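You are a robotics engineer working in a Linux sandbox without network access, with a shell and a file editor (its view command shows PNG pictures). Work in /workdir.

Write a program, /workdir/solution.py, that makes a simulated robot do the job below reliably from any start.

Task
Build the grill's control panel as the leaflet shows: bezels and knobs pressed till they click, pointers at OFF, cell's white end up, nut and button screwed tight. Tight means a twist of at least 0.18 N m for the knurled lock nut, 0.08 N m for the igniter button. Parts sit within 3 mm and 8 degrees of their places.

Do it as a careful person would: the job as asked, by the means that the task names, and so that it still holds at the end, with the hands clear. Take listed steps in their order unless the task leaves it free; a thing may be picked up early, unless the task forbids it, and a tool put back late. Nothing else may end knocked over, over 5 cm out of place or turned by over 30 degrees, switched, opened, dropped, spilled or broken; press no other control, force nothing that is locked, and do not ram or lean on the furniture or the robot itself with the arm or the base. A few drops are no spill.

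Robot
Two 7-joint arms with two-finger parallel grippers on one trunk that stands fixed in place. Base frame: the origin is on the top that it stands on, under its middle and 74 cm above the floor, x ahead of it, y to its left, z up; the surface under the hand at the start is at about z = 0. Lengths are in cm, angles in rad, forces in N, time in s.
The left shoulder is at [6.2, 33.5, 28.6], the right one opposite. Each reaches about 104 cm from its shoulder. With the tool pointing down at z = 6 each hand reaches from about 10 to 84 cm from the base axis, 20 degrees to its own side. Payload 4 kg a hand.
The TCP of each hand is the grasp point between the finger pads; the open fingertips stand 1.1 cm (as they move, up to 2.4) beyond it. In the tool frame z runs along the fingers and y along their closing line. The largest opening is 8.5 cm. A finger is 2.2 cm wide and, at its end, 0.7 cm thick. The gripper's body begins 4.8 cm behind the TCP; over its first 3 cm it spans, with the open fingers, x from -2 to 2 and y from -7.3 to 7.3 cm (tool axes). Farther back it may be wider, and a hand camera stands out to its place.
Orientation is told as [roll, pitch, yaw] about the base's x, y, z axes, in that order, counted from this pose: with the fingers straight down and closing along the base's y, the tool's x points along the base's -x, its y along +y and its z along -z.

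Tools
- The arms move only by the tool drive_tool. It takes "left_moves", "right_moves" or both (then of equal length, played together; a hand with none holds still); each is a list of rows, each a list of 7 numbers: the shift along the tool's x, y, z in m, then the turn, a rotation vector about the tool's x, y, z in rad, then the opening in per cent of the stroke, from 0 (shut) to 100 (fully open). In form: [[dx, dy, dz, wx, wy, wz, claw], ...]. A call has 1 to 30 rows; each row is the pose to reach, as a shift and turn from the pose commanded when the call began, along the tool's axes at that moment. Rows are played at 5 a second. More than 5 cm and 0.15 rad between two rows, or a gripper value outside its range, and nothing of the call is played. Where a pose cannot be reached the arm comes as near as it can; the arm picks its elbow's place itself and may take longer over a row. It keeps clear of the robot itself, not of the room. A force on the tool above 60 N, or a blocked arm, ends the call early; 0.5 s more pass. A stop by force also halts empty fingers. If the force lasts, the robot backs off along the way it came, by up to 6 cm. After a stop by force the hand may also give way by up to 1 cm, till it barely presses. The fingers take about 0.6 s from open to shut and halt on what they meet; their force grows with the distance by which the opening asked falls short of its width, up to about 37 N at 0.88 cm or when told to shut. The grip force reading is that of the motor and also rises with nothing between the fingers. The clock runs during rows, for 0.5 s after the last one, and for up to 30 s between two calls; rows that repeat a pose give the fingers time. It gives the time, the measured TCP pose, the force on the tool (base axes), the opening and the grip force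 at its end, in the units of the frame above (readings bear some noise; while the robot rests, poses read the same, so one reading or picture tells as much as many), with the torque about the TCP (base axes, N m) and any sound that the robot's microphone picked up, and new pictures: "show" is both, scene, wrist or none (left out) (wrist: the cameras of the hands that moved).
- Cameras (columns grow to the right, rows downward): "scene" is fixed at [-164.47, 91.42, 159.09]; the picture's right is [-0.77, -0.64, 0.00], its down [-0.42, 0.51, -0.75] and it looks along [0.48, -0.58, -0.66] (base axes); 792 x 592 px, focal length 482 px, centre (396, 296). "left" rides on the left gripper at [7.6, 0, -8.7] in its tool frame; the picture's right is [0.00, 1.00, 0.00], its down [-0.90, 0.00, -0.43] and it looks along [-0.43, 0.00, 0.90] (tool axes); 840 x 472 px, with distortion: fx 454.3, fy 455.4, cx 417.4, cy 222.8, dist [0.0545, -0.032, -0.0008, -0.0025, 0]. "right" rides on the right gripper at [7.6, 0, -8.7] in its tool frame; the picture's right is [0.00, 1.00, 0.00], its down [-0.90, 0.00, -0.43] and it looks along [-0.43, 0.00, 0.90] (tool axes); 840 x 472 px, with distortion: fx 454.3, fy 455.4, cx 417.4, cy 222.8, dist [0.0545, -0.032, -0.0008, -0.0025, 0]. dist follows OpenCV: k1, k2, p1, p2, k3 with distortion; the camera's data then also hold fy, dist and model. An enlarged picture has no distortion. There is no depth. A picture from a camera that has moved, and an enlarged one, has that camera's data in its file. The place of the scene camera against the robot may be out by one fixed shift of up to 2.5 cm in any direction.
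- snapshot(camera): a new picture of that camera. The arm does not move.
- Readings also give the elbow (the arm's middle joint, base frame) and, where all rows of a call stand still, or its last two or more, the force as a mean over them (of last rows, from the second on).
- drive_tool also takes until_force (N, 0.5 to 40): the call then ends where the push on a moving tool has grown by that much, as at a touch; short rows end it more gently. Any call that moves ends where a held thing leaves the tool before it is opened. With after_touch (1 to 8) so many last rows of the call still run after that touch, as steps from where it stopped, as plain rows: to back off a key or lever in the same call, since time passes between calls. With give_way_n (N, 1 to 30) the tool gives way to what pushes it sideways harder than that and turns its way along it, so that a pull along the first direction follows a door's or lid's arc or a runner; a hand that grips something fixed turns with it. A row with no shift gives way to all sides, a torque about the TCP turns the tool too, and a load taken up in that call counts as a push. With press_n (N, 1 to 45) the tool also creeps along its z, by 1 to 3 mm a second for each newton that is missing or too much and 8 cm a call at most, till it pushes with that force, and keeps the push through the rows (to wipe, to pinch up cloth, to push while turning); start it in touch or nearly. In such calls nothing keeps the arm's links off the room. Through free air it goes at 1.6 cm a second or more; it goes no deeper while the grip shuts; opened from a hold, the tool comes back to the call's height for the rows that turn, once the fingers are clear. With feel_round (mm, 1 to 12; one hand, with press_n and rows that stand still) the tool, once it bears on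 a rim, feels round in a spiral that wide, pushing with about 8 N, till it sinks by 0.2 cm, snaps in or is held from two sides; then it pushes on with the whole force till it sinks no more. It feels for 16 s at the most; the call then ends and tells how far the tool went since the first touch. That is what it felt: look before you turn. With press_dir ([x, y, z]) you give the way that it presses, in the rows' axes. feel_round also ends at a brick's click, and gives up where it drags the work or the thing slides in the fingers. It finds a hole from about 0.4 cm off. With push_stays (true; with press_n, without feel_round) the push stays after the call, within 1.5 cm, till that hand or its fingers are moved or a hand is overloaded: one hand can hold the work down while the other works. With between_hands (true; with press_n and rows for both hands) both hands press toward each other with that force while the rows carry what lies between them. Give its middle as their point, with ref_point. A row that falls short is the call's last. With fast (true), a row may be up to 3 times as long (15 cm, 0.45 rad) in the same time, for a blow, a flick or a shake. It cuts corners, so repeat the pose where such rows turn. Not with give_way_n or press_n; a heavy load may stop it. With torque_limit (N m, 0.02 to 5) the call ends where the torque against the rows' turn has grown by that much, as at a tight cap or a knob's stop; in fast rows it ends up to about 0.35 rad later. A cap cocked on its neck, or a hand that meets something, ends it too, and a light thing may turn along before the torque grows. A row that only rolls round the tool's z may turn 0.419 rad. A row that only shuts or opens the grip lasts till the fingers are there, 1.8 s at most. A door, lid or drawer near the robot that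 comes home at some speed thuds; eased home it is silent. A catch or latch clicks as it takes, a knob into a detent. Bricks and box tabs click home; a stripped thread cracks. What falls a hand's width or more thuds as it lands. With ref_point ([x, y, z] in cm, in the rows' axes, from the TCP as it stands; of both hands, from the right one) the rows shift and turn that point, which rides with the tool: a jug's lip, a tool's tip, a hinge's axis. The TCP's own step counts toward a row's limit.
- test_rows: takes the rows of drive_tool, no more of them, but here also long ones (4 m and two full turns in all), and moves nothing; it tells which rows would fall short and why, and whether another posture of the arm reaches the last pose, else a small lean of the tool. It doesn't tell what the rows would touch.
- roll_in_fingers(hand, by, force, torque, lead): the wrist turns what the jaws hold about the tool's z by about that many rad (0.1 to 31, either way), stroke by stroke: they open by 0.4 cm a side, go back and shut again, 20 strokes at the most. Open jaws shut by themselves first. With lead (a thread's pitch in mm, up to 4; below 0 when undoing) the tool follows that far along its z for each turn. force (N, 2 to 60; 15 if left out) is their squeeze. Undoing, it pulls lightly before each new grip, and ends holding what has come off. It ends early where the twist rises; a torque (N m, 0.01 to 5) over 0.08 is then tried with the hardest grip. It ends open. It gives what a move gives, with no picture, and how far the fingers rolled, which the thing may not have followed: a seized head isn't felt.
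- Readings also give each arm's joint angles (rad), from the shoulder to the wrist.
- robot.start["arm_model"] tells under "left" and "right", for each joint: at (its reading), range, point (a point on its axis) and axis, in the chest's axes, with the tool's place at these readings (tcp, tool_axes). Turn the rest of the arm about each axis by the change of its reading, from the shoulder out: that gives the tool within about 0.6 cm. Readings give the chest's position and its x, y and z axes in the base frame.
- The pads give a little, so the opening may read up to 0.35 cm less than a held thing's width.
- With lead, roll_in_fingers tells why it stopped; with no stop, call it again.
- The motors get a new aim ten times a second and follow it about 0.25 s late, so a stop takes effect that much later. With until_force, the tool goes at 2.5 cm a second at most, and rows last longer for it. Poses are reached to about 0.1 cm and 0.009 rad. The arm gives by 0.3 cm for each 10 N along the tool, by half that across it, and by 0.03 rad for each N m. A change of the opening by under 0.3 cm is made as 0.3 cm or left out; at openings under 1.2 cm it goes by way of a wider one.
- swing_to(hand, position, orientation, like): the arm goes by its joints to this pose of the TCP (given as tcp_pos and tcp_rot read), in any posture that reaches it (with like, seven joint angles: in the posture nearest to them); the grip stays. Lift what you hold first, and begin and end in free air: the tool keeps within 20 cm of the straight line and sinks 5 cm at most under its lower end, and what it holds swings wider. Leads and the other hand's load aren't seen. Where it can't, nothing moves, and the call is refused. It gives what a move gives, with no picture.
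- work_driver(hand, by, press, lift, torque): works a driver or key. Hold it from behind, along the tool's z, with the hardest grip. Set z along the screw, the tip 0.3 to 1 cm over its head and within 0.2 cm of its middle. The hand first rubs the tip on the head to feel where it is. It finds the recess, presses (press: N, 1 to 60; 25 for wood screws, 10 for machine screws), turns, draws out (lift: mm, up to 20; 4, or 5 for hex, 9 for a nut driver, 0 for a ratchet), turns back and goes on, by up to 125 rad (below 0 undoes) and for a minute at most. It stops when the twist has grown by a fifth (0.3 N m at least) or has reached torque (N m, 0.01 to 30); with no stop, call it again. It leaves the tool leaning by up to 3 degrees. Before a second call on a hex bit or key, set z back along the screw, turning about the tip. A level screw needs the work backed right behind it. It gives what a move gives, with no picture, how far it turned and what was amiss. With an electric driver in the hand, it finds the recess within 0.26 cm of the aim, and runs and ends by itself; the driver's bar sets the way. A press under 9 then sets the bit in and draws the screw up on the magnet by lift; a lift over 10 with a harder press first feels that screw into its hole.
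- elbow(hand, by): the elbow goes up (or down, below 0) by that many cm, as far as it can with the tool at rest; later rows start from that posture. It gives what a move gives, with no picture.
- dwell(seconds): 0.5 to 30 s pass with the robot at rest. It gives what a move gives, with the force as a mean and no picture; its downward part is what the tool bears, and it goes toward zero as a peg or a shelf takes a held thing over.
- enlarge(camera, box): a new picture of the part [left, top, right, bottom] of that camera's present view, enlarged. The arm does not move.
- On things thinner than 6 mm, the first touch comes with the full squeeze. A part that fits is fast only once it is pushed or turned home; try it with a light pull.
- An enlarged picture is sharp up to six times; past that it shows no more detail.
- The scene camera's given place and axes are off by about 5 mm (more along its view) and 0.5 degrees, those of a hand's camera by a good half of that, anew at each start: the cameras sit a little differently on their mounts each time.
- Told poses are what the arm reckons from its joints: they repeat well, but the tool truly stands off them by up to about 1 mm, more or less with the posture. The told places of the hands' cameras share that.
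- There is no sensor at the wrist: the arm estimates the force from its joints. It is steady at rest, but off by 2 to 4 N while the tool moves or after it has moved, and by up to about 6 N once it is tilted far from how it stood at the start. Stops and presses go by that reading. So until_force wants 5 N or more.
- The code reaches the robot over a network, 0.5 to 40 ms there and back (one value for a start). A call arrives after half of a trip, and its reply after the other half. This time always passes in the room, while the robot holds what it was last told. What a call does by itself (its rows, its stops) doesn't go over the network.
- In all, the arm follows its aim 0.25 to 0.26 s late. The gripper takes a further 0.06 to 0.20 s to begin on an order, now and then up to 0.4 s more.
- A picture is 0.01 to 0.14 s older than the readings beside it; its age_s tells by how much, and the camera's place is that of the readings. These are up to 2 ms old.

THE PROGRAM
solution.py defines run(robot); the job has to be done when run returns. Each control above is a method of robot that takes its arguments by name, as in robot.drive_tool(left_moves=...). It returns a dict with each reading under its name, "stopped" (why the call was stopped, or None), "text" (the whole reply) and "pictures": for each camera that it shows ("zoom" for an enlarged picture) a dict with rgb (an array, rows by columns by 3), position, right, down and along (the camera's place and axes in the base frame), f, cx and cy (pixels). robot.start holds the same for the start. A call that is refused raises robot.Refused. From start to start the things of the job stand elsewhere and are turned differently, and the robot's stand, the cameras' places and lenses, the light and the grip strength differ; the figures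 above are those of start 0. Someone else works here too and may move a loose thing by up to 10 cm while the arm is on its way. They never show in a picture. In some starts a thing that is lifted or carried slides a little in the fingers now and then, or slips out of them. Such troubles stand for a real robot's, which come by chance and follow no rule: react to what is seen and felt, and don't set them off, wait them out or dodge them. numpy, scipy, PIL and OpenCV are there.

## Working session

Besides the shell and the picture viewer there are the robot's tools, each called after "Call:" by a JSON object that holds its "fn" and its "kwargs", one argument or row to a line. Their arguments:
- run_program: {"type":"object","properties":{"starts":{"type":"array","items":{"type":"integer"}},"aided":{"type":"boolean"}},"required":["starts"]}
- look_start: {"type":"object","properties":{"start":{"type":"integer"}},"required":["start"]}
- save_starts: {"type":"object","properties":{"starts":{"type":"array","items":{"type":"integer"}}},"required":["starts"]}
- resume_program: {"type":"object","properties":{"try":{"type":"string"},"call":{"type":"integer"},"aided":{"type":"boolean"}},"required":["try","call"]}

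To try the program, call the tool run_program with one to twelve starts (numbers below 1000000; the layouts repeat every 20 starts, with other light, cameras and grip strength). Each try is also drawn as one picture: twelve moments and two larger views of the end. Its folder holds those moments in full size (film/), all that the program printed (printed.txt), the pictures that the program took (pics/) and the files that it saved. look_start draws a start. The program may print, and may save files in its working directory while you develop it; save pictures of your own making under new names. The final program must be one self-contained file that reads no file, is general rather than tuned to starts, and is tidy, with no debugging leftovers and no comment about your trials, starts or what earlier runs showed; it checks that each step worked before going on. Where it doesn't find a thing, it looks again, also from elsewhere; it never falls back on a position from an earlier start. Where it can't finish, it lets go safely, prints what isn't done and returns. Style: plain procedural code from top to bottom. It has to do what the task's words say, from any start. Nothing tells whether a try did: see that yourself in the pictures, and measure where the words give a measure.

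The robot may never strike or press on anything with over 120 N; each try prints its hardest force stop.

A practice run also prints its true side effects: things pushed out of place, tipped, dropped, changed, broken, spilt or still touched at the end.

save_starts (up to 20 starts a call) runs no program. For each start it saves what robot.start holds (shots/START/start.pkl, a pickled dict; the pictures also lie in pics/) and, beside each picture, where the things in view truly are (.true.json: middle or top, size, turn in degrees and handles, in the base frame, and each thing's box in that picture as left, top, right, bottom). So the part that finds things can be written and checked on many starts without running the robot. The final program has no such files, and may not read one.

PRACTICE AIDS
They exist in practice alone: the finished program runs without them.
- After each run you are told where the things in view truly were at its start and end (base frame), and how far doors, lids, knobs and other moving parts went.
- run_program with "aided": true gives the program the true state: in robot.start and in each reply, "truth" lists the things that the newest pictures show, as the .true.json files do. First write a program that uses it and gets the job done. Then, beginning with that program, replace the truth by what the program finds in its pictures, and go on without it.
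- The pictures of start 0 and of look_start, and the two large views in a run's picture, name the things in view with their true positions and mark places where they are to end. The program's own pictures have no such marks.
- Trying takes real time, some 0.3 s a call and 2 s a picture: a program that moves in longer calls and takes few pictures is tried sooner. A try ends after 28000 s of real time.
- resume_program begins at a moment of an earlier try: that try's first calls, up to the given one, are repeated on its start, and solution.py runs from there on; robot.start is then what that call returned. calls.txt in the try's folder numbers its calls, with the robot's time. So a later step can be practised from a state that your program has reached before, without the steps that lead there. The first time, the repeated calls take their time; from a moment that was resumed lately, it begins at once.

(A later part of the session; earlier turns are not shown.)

View /tmp/o.png

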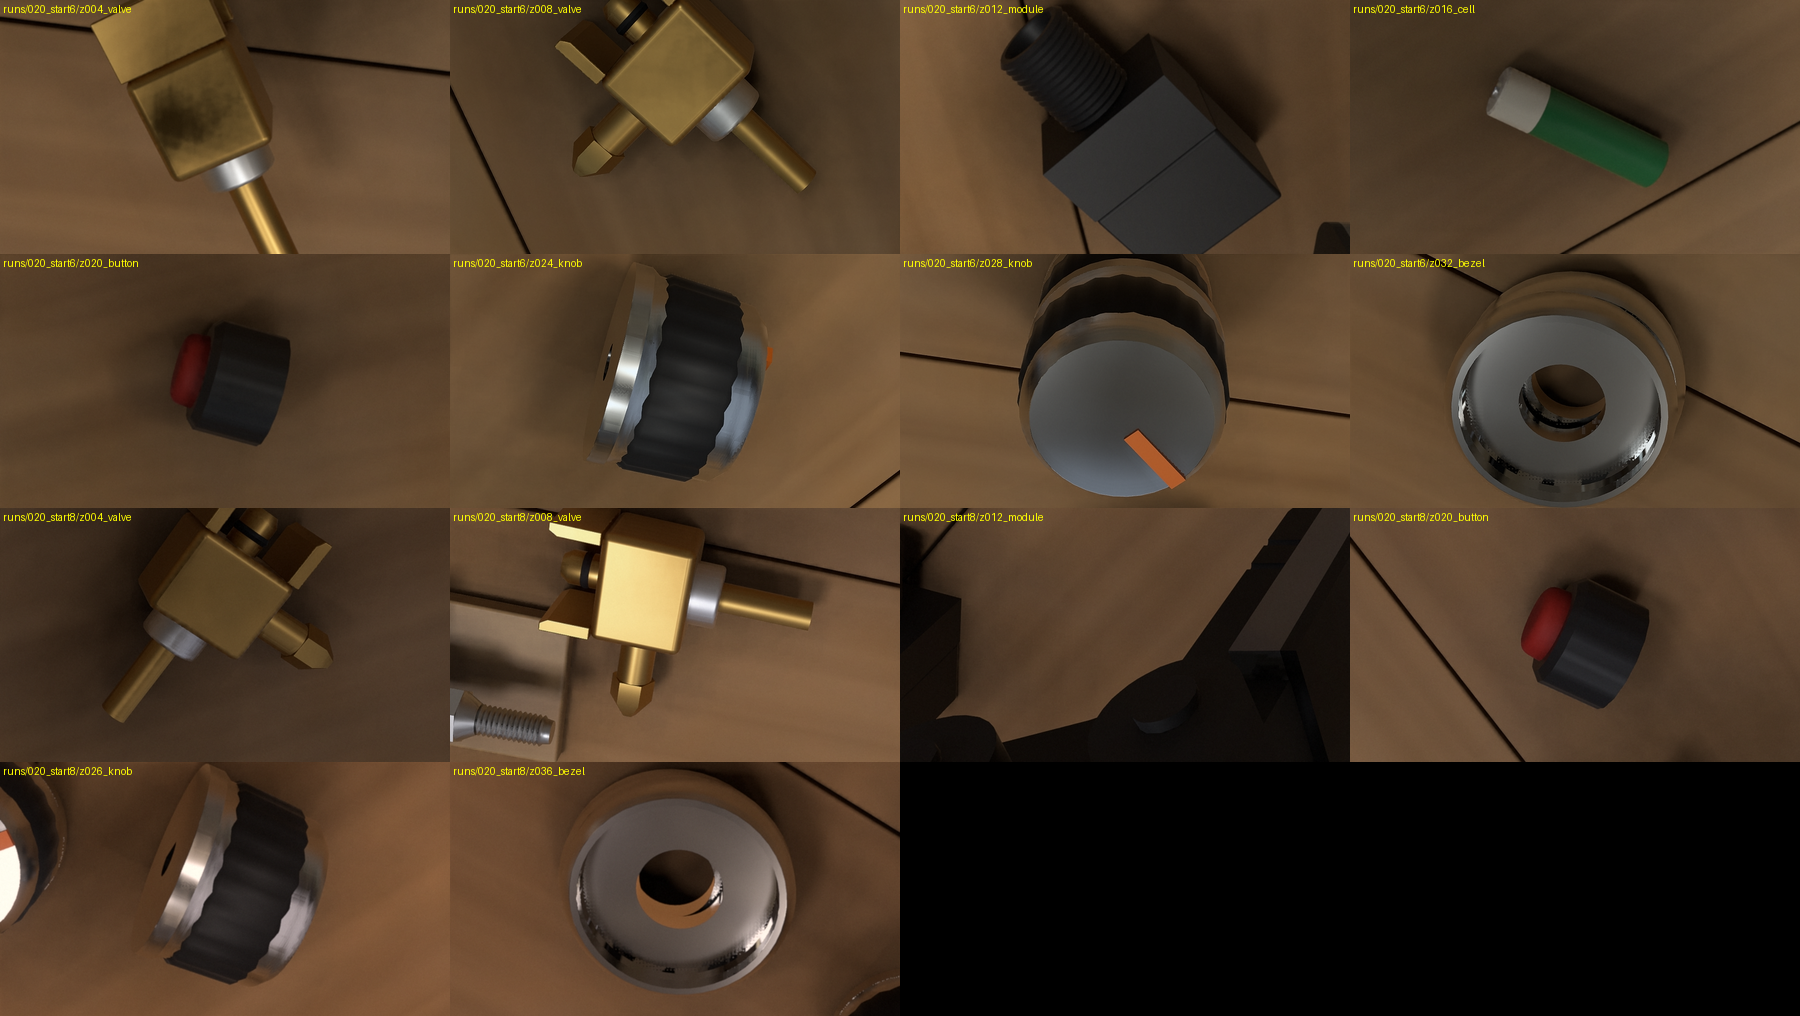

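```bash
cd /workdir && ls -la . src dev && wc -l src/*.py
```

```text
.:
total 116
drwxr-xr-x  8 agent agent  4096 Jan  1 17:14 .
drwxr-xr-x 22 root  root   4096 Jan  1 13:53 ..
-rw-r--r--  1 agent agent   379 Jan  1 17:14 build.py
drwxr-xr-x  2 agent agent  4096 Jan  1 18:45 dev
-rw-r--r--  1 agent agent   768 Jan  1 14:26 lay.py
drwxr-xr-x  2 agent agent  4096 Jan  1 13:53 pics
drwxr-xr-x 58 agent agent  4096 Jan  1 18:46 runs
drwxr-xr-x 22 agent agent  4096 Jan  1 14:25 shots
-rw-r--r--  1 agent agent 65680 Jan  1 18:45 solution.py
drwxr-xr-x  2 agent agent  4096 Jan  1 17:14 src
drwxr-xr-x  3 agent agent  4096 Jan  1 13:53 start0

dev:
total 64
drwxr-xr-x 2 agent agent 4096 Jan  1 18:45 .
drwxr-xr-x 8 agent agent 4096 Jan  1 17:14 ..
-rw-r--r-- 1 agent agent 1913 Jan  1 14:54 base.py
-rw-r--r-- 1 agent agent  867 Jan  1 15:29 data.py
-rw-r--r-- 1 agent agent 1667 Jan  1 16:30 data2.py
-rw-r--r-- 1 agent agent  513 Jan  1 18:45 ed.py
-rw-r--r-- 1 agent agent 3555 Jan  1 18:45 exp_lay.py
-rwxr-xr-x 1 agent agent  198 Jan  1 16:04 lg.sh
-rw-r--r-- 1 agent agent 2376 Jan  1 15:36 mech.py
-rw-r--r-- 1 agent agent 3363 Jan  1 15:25 motion.py
-rwxr-xr-x 1 agent agent  162 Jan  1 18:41 part.sh
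-rw-r--r-- 1 agent agent 1988 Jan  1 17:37 saved.py
-rw-r--r-- 1 agent agent  992 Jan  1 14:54 sheet.py
-rw-r--r-- 1 agent agent 1270 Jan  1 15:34 show.py
-rw-r--r-- 1 agent agent 4478 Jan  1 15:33 vision.py

src:
total 80
drwxr-xr-x 2 agent agent  4096 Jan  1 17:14 .
drwxr-xr-x 8 agent agent  4096 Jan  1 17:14 ..
-rw-r--r-- 1 agent agent  2400 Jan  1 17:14 a_head.py
-rw-r--r-- 1 agent agent  6095 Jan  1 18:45 b_motion.py
-rw-r--r-- 1 agent agent  6908 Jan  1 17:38 c_parts.py
-rw-r--r-- 1 agent agent 11996 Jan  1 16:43 d_vision.py
-rw-r--r-- 1 agent agent  6090 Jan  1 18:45 e_room.py
-rw-r--r-- 1 agent agent 10244 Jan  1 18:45 f_survey.py
-rw-r--r-- 1 agent agent 18392 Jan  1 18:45 g_work.py
   44 src/a_head.py
  161 src/b_motion.py
  113 src/c_parts.py
  222 src/d_vision.py
  132 src/e_room.py
  188 src/f_survey.py
  355 src/g_work.py
 1215 total
```

```bash
cd /workdir && cat src/a_head.py src/b_motion.py src/c_parts.py
```

```text
"""Builds the grill's control panel on its jig, in the leaflet's order.

Lengths are in cm, angles in rad. A tool pose is (x, y, z, yaw, pitch); the pitch is about the closing line.
"""
import itertools
import math

import cv2
import numpy as np
from scipy import ndimage
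from scipy.optimize import least_squares
from scipy.spatial.distance import cdist
from scipy.spatial.transform import Rotation
import pickle, os, json, time  # dev
LOG = open('log.txt', 'w')  # dev
def log(*a): print(f"[{world['now']['clock']:.0f}]" if 'now' in world else '', *[np.round(v, 3).tolist() if isinstance(v, (np.ndarray, float, np.floating)) else v for v in a], file=LOG, flush=True)  # dev

TAU = 2 * math.pi
SIDE = {'left': 1, 'right': -1}
OTHER = {'left': 'right', 'right': 'left'}
FULL_OPENING = 8.5
WRIST = 31.0
UPPER_ARM, FOREARM = 42.1, 31.4
HIGH = 40.0

world = {}


class Unfinished(Exception):
    """The job cannot go on; the message says why."""

NAMES = {'valve': 'gas valve', 'module': 'igniter module', 'cell': 'igniter cell', 'nut': 'knurled lock nut', 'button': 'igniter button', 'bezel': 'knob bezel', 'knob': 'control knob', 'panel': 'control panel'}  # dev
HEIGHT = {'valve': 6.4, 'module': 7.4, 'cell': 5, 'nut': 1, 'button': 2.5, 'bezel': 1.3, 'knob': 3.2, 'panel': 3.3}  # dev
TRUTH, SAVED = {}, []  # dev
def true_place(t, kind):  # dev
    a = math.radians(t['yaw']) + math.pi / 2; back = {'valve': 1.2, 'panel': 2.9}.get(kind, 0)  # dev
    return np.array([t['centre'][0] - back * math.cos(a), t['centre'][1] - back * math.sin(a), t['centre'][2] - HEIGHT[kind] / 2, a]), t['tilt']  # dev
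def versus_truth(kind, place, fresh=False):  # dev
    all_ = [true_place(t, kind) for t in (world['now'].get('truth', []) if fresh else TRUTH.values()) if t['name'] == NAMES[kind]]  # dev
    if not all_: return ''  # dev
    p, tilt = min(all_, key=lambda q: np.linalg.norm(q[0][:2] - place[:2])); e = place - p; e[3] = wrap(e[3] * 2) / 2 if kind == 'module' else wrap(e[3]) * ('keyed' in PARTS[kind])  # dev
    return f'ERR {np.round(e, 2).tolist()} tilt {tilt}'  # dev
def save(tag, view, **more):  # dev
    SAVED.append(tag); pickle.dump(dict({k: v for k, v in view.items() if k not in ('colours', 'soft')}, rgb=cv2.imencode('.png', view['rgb'])[1], tag=tag, truth=world['now'].get('truth'), mount=world['mount'], wood=world['wood'], **more), open(f'v{len(SAVED):03d}_{tag}.pkl', 'wb'))  # dev


# ---------------------------------------------------------------- the arms

def wrap(angle):
    return (angle + math.pi) % TAU - math.pi


def turned(yaw=0.0, pitch=0.0, roll=0.0):
    return Rotation.from_euler('xyz', [roll, pitch, yaw]).as_matrix()


def tool_axes(pose):
    return turned(*pose[3:]) * [-1.0, 1.0, -1.0]


def heading(yaw):
    return np.array([math.cos(yaw), math.sin(yaw)])


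def fingertip(opening):
    """How far the fingertips stand beyond the TCP."""
    return math.sqrt(5.71 ** 2 - (opening / 2 - 0.49) ** 2) - 3.2


def claw(opening):
    return float(min(100, 100 * opening / FULL_OPENING))


def shoulder(hand):
    return np.array(world['shoulders'][hand])


def wrist(hand, pose):
    """The wrist's place, counted from the shoulder."""
    lean = WRIST * math.sin(pose[4]) * heading(pose[3])
    return np.array([pose[0] + lean[0], pose[1] + lean[1], pose[2] + WRIST * math.cos(pose[4])]) - shoulder(hand)


def azimuth(hand, pose):
    x, y, _ = wrist(hand, pose)
    return math.atan2(y, x)


def twist(hand, pose):
    """The tool's yaw against the arm; the last joint ends near 0 and near a full turn."""
    return (pose[3] - azimuth(hand, pose)) % TAU


def wound(hand, pose):
    """The same pose, its yaw counted so that the last joint stays within its range."""
    return np.array([*pose[:3], azimuth(hand, pose) + twist(hand, pose), pose[4]], float)


def note(reply):
    world['now'].update(reply)
    world['heard'] += [line for line in reply['text'].splitlines() if line.startswith('heard')]
    if any(line.startswith('heard') for line in reply['text'].splitlines()): log(world['heard'][-1])  # dev
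    return reply


def reading(hand, name):
    return world['now'][hand + '_' + name]


def measured(hand):
    """The tool's (x, y, z, yaw, pitch, roll), its yaw counted as the wrist is wound."""
    roll, pitch, yaw = reading(hand, 'tcp_rot')
    pose = np.array([*reading(hand, 'tcp_pos'), yaw, pitch, roll], float)
    joints = reading(hand, 'joint angles')
    about = azimuth(hand, pose) + math.pi - SIDE[hand] * (joints[6] + joints[4] * math.cos(joints[5]))
    pose[3] = about + wrap(yaw - about)
    return pose


def here(hand):
    return measured(hand)[:5]


def raised(pose, by):
    return np.array(pose, float) + [0, 0, by, 0, 0]


def rows_to(hand, poses, opening):
    now = measured(hand)
    axes, rows, turn = tool_axes(now), [], np.zeros(3)
    for pose in np.array(poses, float):
        short = Rotation.from_matrix(axes.T @ tool_axes(pose)).as_rotvec()
        turns = [short * (1 + k * TAU / (np.linalg.norm(short) + 1e-9)) for k in (-1, 0, 1)]
        turn = turns[np.argmin(np.linalg.norm(turns - turn, axis=1))]
        rows.append([*(axes.T @ (pose[:3] - now[:3]) / 100).tolist(), *turn.tolist(), claw(opening)])
    return {hand + '_moves': rows}


def in_steps(start, poses, step):
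    steps = []
    for end in np.array(poses, float):
        change = end - start
        count = math.ceil(max(np.linalg.norm(change[:3]) / step, np.linalg.norm(change[3:]) / 0.12, 1e-6))
        steps += [start + change * k / count for k in range(1, count + 1)]
        start = end
    return steps


def move(robot, hand, poses, opening, step=3.5, **options):
    """Goes through the poses in straight lines; False if something stopped the hand."""
    world['opening'][hand] = opening
    steps = in_steps(here(hand), poses, step)
    while steps:
        count = min(24, len(steps))
        reply = note(robot.drive_tool(**rows_to(hand, steps[:count], opening), **options))
        if reply['stopped']:
            if options.get('until_force') != 6 or 'as was asked' not in reply['stopped']: log('  STOP', hand, reply['stopped'][:90], here(hand), steps[count - 1])  # dev
            return False
        steps = in_steps(here(hand), steps[count:], 1.3 * step) if steps[count:] else []
    return True


def settle(robot, hand, pose, opening):
    """Takes out what is left between the measured pose and the wanted one."""
    for _ in range(3):
        miss = measured(hand) - [*pose, 0.0]
        if np.abs(miss[:3]).max() < 0.035 and np.abs(wrap(miss[3:])).max() < 0.003:
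            break
        move(robot, hand, [pose], opening)
    return np.linalg.norm(here(hand)[:3] - pose[:3]) < 0.3 and np.abs(wrap(here(hand)[3:] - pose[3:])).max() < 0.025


def natural_joints(hand, pose):
    """The posture with the elbow straight above the line from shoulder to wrist."""
    reach = wrist(hand, pose)
    length = np.linalg.norm(reach)
    bend = math.acos(np.clip((length ** 2 - UPPER_ARM ** 2 - FOREARM ** 2) / (2 * UPPER_ARM * FOREARM), -1, 1))
    lean = math.acos(reach[2] / length) - math.atan2(FOREARM * math.sin(bend), UPPER_ARM + FOREARM * math.cos(bend))
    return [-SIDE[hand] * azimuth(hand, pose), lean, 0.0, bend, 0.0, math.pi - lean - bend,
            SIDE[hand] * (math.pi - twist(hand, pose))]


def swing(robot, hand, pose):
    try:
        note(robot.swing_to(hand=hand, position=[float(v) for v in pose[:3]],
                            orientation=[0.0, float(pose[4]), float(wrap(pose[3]))],
                            like=[float(v) for v in natural_joints(hand, pose)]))
    except robot.Refused as why:
        log('swing refused', hand, np.array(pose), why)  # dev
        return False
    return np.linalg.norm(here(hand)[:3] - pose[:3]) < 1.0


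def arc(hand, start, end, z):
    """Poses at height z from one pose to another: nearly straight, but round the shoulder."""
    a, b = wrist(hand, start)[:2], wrist(hand, end)[:2]
    least = min(26.0, np.linalg.norm(a), np.linalg.norm(b))
    count = math.ceil(max(np.linalg.norm(b - a) / 9, abs(end[3] - start[3]) / 0.9, 1))
    poses = []
    for t in np.linspace(0, 1, count + 1):
        yaw, pitch = start[3:] + t * (end[3:] - start[3:])
        turn = azimuth(hand, start) + t * (azimuth(hand, end) - azimuth(hand, start))
        place = shoulder(hand)[:2] + max(least, np.linalg.norm(a + t * (b - a))) * heading(turn)
        poses.append(np.array([*(place - WRIST * math.sin(pitch) * heading(yaw)), z, yaw, pitch]))
    return poses


# ---------------------------------------------------------------- the things
# Each thing is described in its own frame: z up from its foot, x toward the far side once it is built in.
# The jig and the panel have their origin on the igniter's axis.
# A point of an outline is (x, y, z) and the edge's direction there.

def ring(radius, z, count=12, x=0.0, y=0.0):
    a = np.arange(count) * TAU / count
    return np.column_stack([x + radius * np.cos(a), y + radius * np.sin(a), z + 0 * a, -np.sin(a), np.cos(a), 0 * a])


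def stroke(start, end, count=8):
    start, along = np.array(start, float), np.subtract(end, start)
    return np.hstack([start + np.linspace(0, 1, count)[:, None] * along, np.tile(along / np.linalg.norm(along), (count, 1))])


def oblong(half_x, half_y, z, count=8):
    a, b = 0.8 * half_x, 0.8 * half_y
    return np.vstack([stroke((s * half_x, -b, z), (s * half_x, b, z), count) for s in (-1, 1)]
                     + [stroke((-a, s * half_y, z), (a, s * half_y, z), count) for s in (-1, 1)])


def joined(*outlines):
    return np.vstack(outlines)


ROW_X = 2.9
ROW_Y = (18.5, 8.5, -8.5, -18.5)

# A thing is known by its marks: a colour, where it shows, and the share of those points that is enough.
# The first list does not depend on how the thing is turned, the second does.
MARKS = {
    'hole': ([('dark', ring(0.2, 3.2, 6), 1), ('undark', ring(0.75, 3.2), 1), ('grey', ring(0.75, 3.2), 0.8)], []),
    'jig': ([('orange', joined(ring(1.7, 2.6), ring(2.3, 2.6)), 0.5), ('plain', ring(0.6, 1.8), 0.6),
             ('grey', ring(3.0, 3.2, 24), 0.2)],
            [('orange', oblong(1.65, 2.27, 2.6, 4), 0.9), ('grey', stroke((ROW_X, -7, 3.2), (ROW_X, 7, 3.2)), 1),
             ('plain', stroke((ROW_X + 2, -7, 2), (ROW_X + 2, 7, 2)), 0.7),
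             ('dark', joined(*[ring(0.15, 3.2, 4, ROW_X, y) for y in ROW_Y[1:3]]), 1)]),
    'panel': ([('grey', ring(1.6, 1.5), 1), ('plain', ring(0.5, 1.4), 1), ('grey', ring(2.3, 1.5), 1)],
              [('plain', joined(*[ring(1.1, 1.4, 8, ROW_X, y) for y in ROW_Y[1:3]]), 1),
               ('grey', joined(*[ring(2.1, 1.5, 8, ROW_X, y) for y in ROW_Y[1:3]]), 1),
               ('grey', stroke((ROW_X, -5, 1.5), (ROW_X, 5, 1.5)), 1)]),
    'valve': ([('brass', ring(1.05, 3.2), 0.7), ('pale', ring(0.6, 4.0), 0.7),
               ('brass', stroke((0, 0, 5.2), (0, 0, 6.3), 3), 0.9)],
              [('brass', stroke((1.7, 0, 2.4), (3.3, 0, 2.4), 5), 1),
               ('wood', joined(*[stroke((2.2, y, 2.4), (3.4, y, 2.4), 3) for y in (-1.1, 1.1)]), 0.8)]),
    'module': ([('black', ring(0.4, 7.4, 6), 1), ('grey', ring(1.25, 4.8), 1), ('plain', ring(3.6, 2.4), 0.6)],
               [('grey', oblong(1.15, 1.75, 4.8, 4), 1), ('plain', oblong(1.8, 2.4, 4.8, 4), 0.9)]),
    'nut': ([('grey', ring(1.38, 0.9), 1), ('plain', ring(0.45, 0.5, 6), 1), ('plain', ring(2.2, 0.5), 1)], []),
    'cell': ([('white', ring(0.4, 5.0, 6), 1), ('green', stroke((0, 0, 0.3), (0, 0, 2), 4), 0.6),
              ('plain', ring(1.3, 5.0), 0.7)], []),
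    'button': ([('red', ring(0.6, 2.5, 6), 1), ('dark', ring(1.3, 1.7), 0.8), ('plain', ring(2.2, 1.0), 0.8)], []),
    'bezel': ([('grey', ring(1.5, 0.6), 1), ('plain', ring(0.5, 0.3, 6), 1), ('plain', ring(3.4, 0.6), 1),
               ('grey', ring(2.15, 0.7), 1)], []),
    'knob': ([('grey', joined(ring(0.3, 3.2, 6), ring(1.6, 3.2)), 0.9), ('orange', ring(1.3, 3.2, 32), 0.035),
              ('plain', ring(3.0, 2.0), 0.8)],
             [('orange', stroke((0.8, 0, 3.2), (1.6, 0, 3.2), 4), 0.9)]),
}

# The edges by which a thing is measured.
OUTLINES = {
    'hole': ring(0.45, 3.2, 24),
    'valve': joined(oblong(1.35, 1.1, 3.4), ring(0.8, 4.0, 16), ring(0.4, 6.4, 12)),
    'module': joined(oblong(1.4, 2.0, 4.8), ring(1.05, 7.4, 16), ring(0.8, 7.4, 24)),
    'panel': joined(ring(1.17, 1.5, 24), *[ring(1.65, 1.5, 24, ROW_X, y) for y in ROW_Y]),
    'nut': joined(ring(1.65, 1.0, 24), ring(1.1, 1.0, 24)),
    'cell': ring(0.7, 5.0, 32),
    'button': ring(0.93, 2.42, 32),
    'bezel': joined(ring(1.05, 0.7, 32), ring(2.55, 1.3, 32)),
    'knob': joined(ring(1.85, 3.2, 36), *[stroke((0.5, y, 3.23), (1.7, y, 3.23)) for y in (-0.17, 0.17)]),
}
OUTLINES['pocket'] = joined(oblong(1.85, 2.5, 2.6), oblong(1.45, 2.05, 2.6))
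OUTLINES['neck'] = joined(ring(1.05, 8.6, 24), ring(0.8, 8.6, 24))
OUTLINES['capped neck'] = joined(ring(1.05, 8.6, 24), ring(0.7, 9.0, 16))
OUTLINES['cut-out'] = ring(1.65, 6.3, 36)
OUTLINES['stem'] = joined(ring(0.8, 6.0, 20), ring(0.4, 8.4, 20))

# The room that a thing takes, as upright posts (x, y, top, radius).
BULK = {
    'jig': [(ROW_X, y, top, radius) for top, radius in ((1.2, 5.3), (3.2, 1.0)) for y in np.arange(-20.0, 20.1)]
           + [(x, y, 6.0, 1.25) for x in np.arange(-0.4, 6.3, 1.1) for y in (-22.9, 22.9)]
           + [(ROW_X, y, 7.3, 0.3) for y in (-22.9, 22.9)] + [(0, y, 2.6, 2.0) for y in (-0.7, 0.7)],
    'panel': [(ROW_X, y, 1.5, 5.5) for y in np.arange(-20.0, 20.1, 2)] + [(8.25, y, 3.3, 0.2) for y in np.arange(-24.0, 24.1)],
    'valve': [(0, 0, 3.4, 1.6), (0, 0, 6.4, 0.5), (2.8, 0, 2.9, 1.0)],
    'module': [(0, -0.7, 4.8, 1.7), (0, 0.7, 4.8, 1.7), (0, 0, 7.4, 1.05)],
    'nut': [(0, 0, 1.0, 1.7)],
    'cell': [(0, 0, 5.0, 0.7)],
    'button': [(0, 0, 2.5, 1.45)],
    'bezel': [(0, 0, 1.3, 2.9)],
    'knob': [(0, 0, 3.2, 2.25)],
}

# The parts in the leaflet's order.
#   seats: where they go, in the jig's frame       target: the outline looked at there before the part goes in
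#   entry: the height over the seat at which it can first touch      rest: how high it may stay after a light push
#   grip: width, height of the fingertips, x       faces: the tool's yaws against the part, if it has flat faces
#   handle: a round place to take it by when it is only moved aside
#   keyed: the turns at which it fits, if it is not the same all round
ROW = [(ROW_X, y) for y in ROW_Y]
QUARTERS = (TAU / 4, 3 * TAU / 4)
PARTS = {
    'valve': dict(seats=ROW, z=2.0, target='hole', entry=1.4, rest=0.25, grip=(2.2, 1.55, 0), faces=(0, math.pi),
                  handle=(0.75, 4.6, 0), keyed=(0,)),
    'module': dict(seats=[(0, 0)], z=1.2, target='pocket', entry=2.1, rest=0.3, grip=(2.8, 2.6, 0), faces=QUARTERS,
                   handle=(2.05, 5.4, 0), keyed=(0, math.pi)),
    'panel': dict(seats=[(0, 0)], z=4.8, target=None, entry=3.9, rest=0.3, grip=(0.3, 1.75, 8.25), faces=QUARTERS, keyed=(0,)),
    'nut': dict(seats=[(0, 0)], z=6.3, target='neck', entry=2.3, rest=1.1, grip=(3.35, 0.22, 0)),
    'cell': dict(seats=[(0, 0)], z=4.0, target='neck', entry=4.6, rest=1.4, grip=(1.4, 3.8, 0)),
    'button': dict(seats=[(0, 0)], z=7.65, target='capped neck', entry=1.4, rest=0.85, grip=(2.85, 0.4, 0)),
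    'bezel': dict(seats=ROW, z=5.92, target='cut-out', entry=2.5, rest=0.3, grip=(5.7, 0.5, 0)),
    'knob': dict(seats=ROW, z=6.8, target='stem', entry=1.6, rest=0.45, grip=(4.5, 1.2, 0), keyed=(0,)),
}
```

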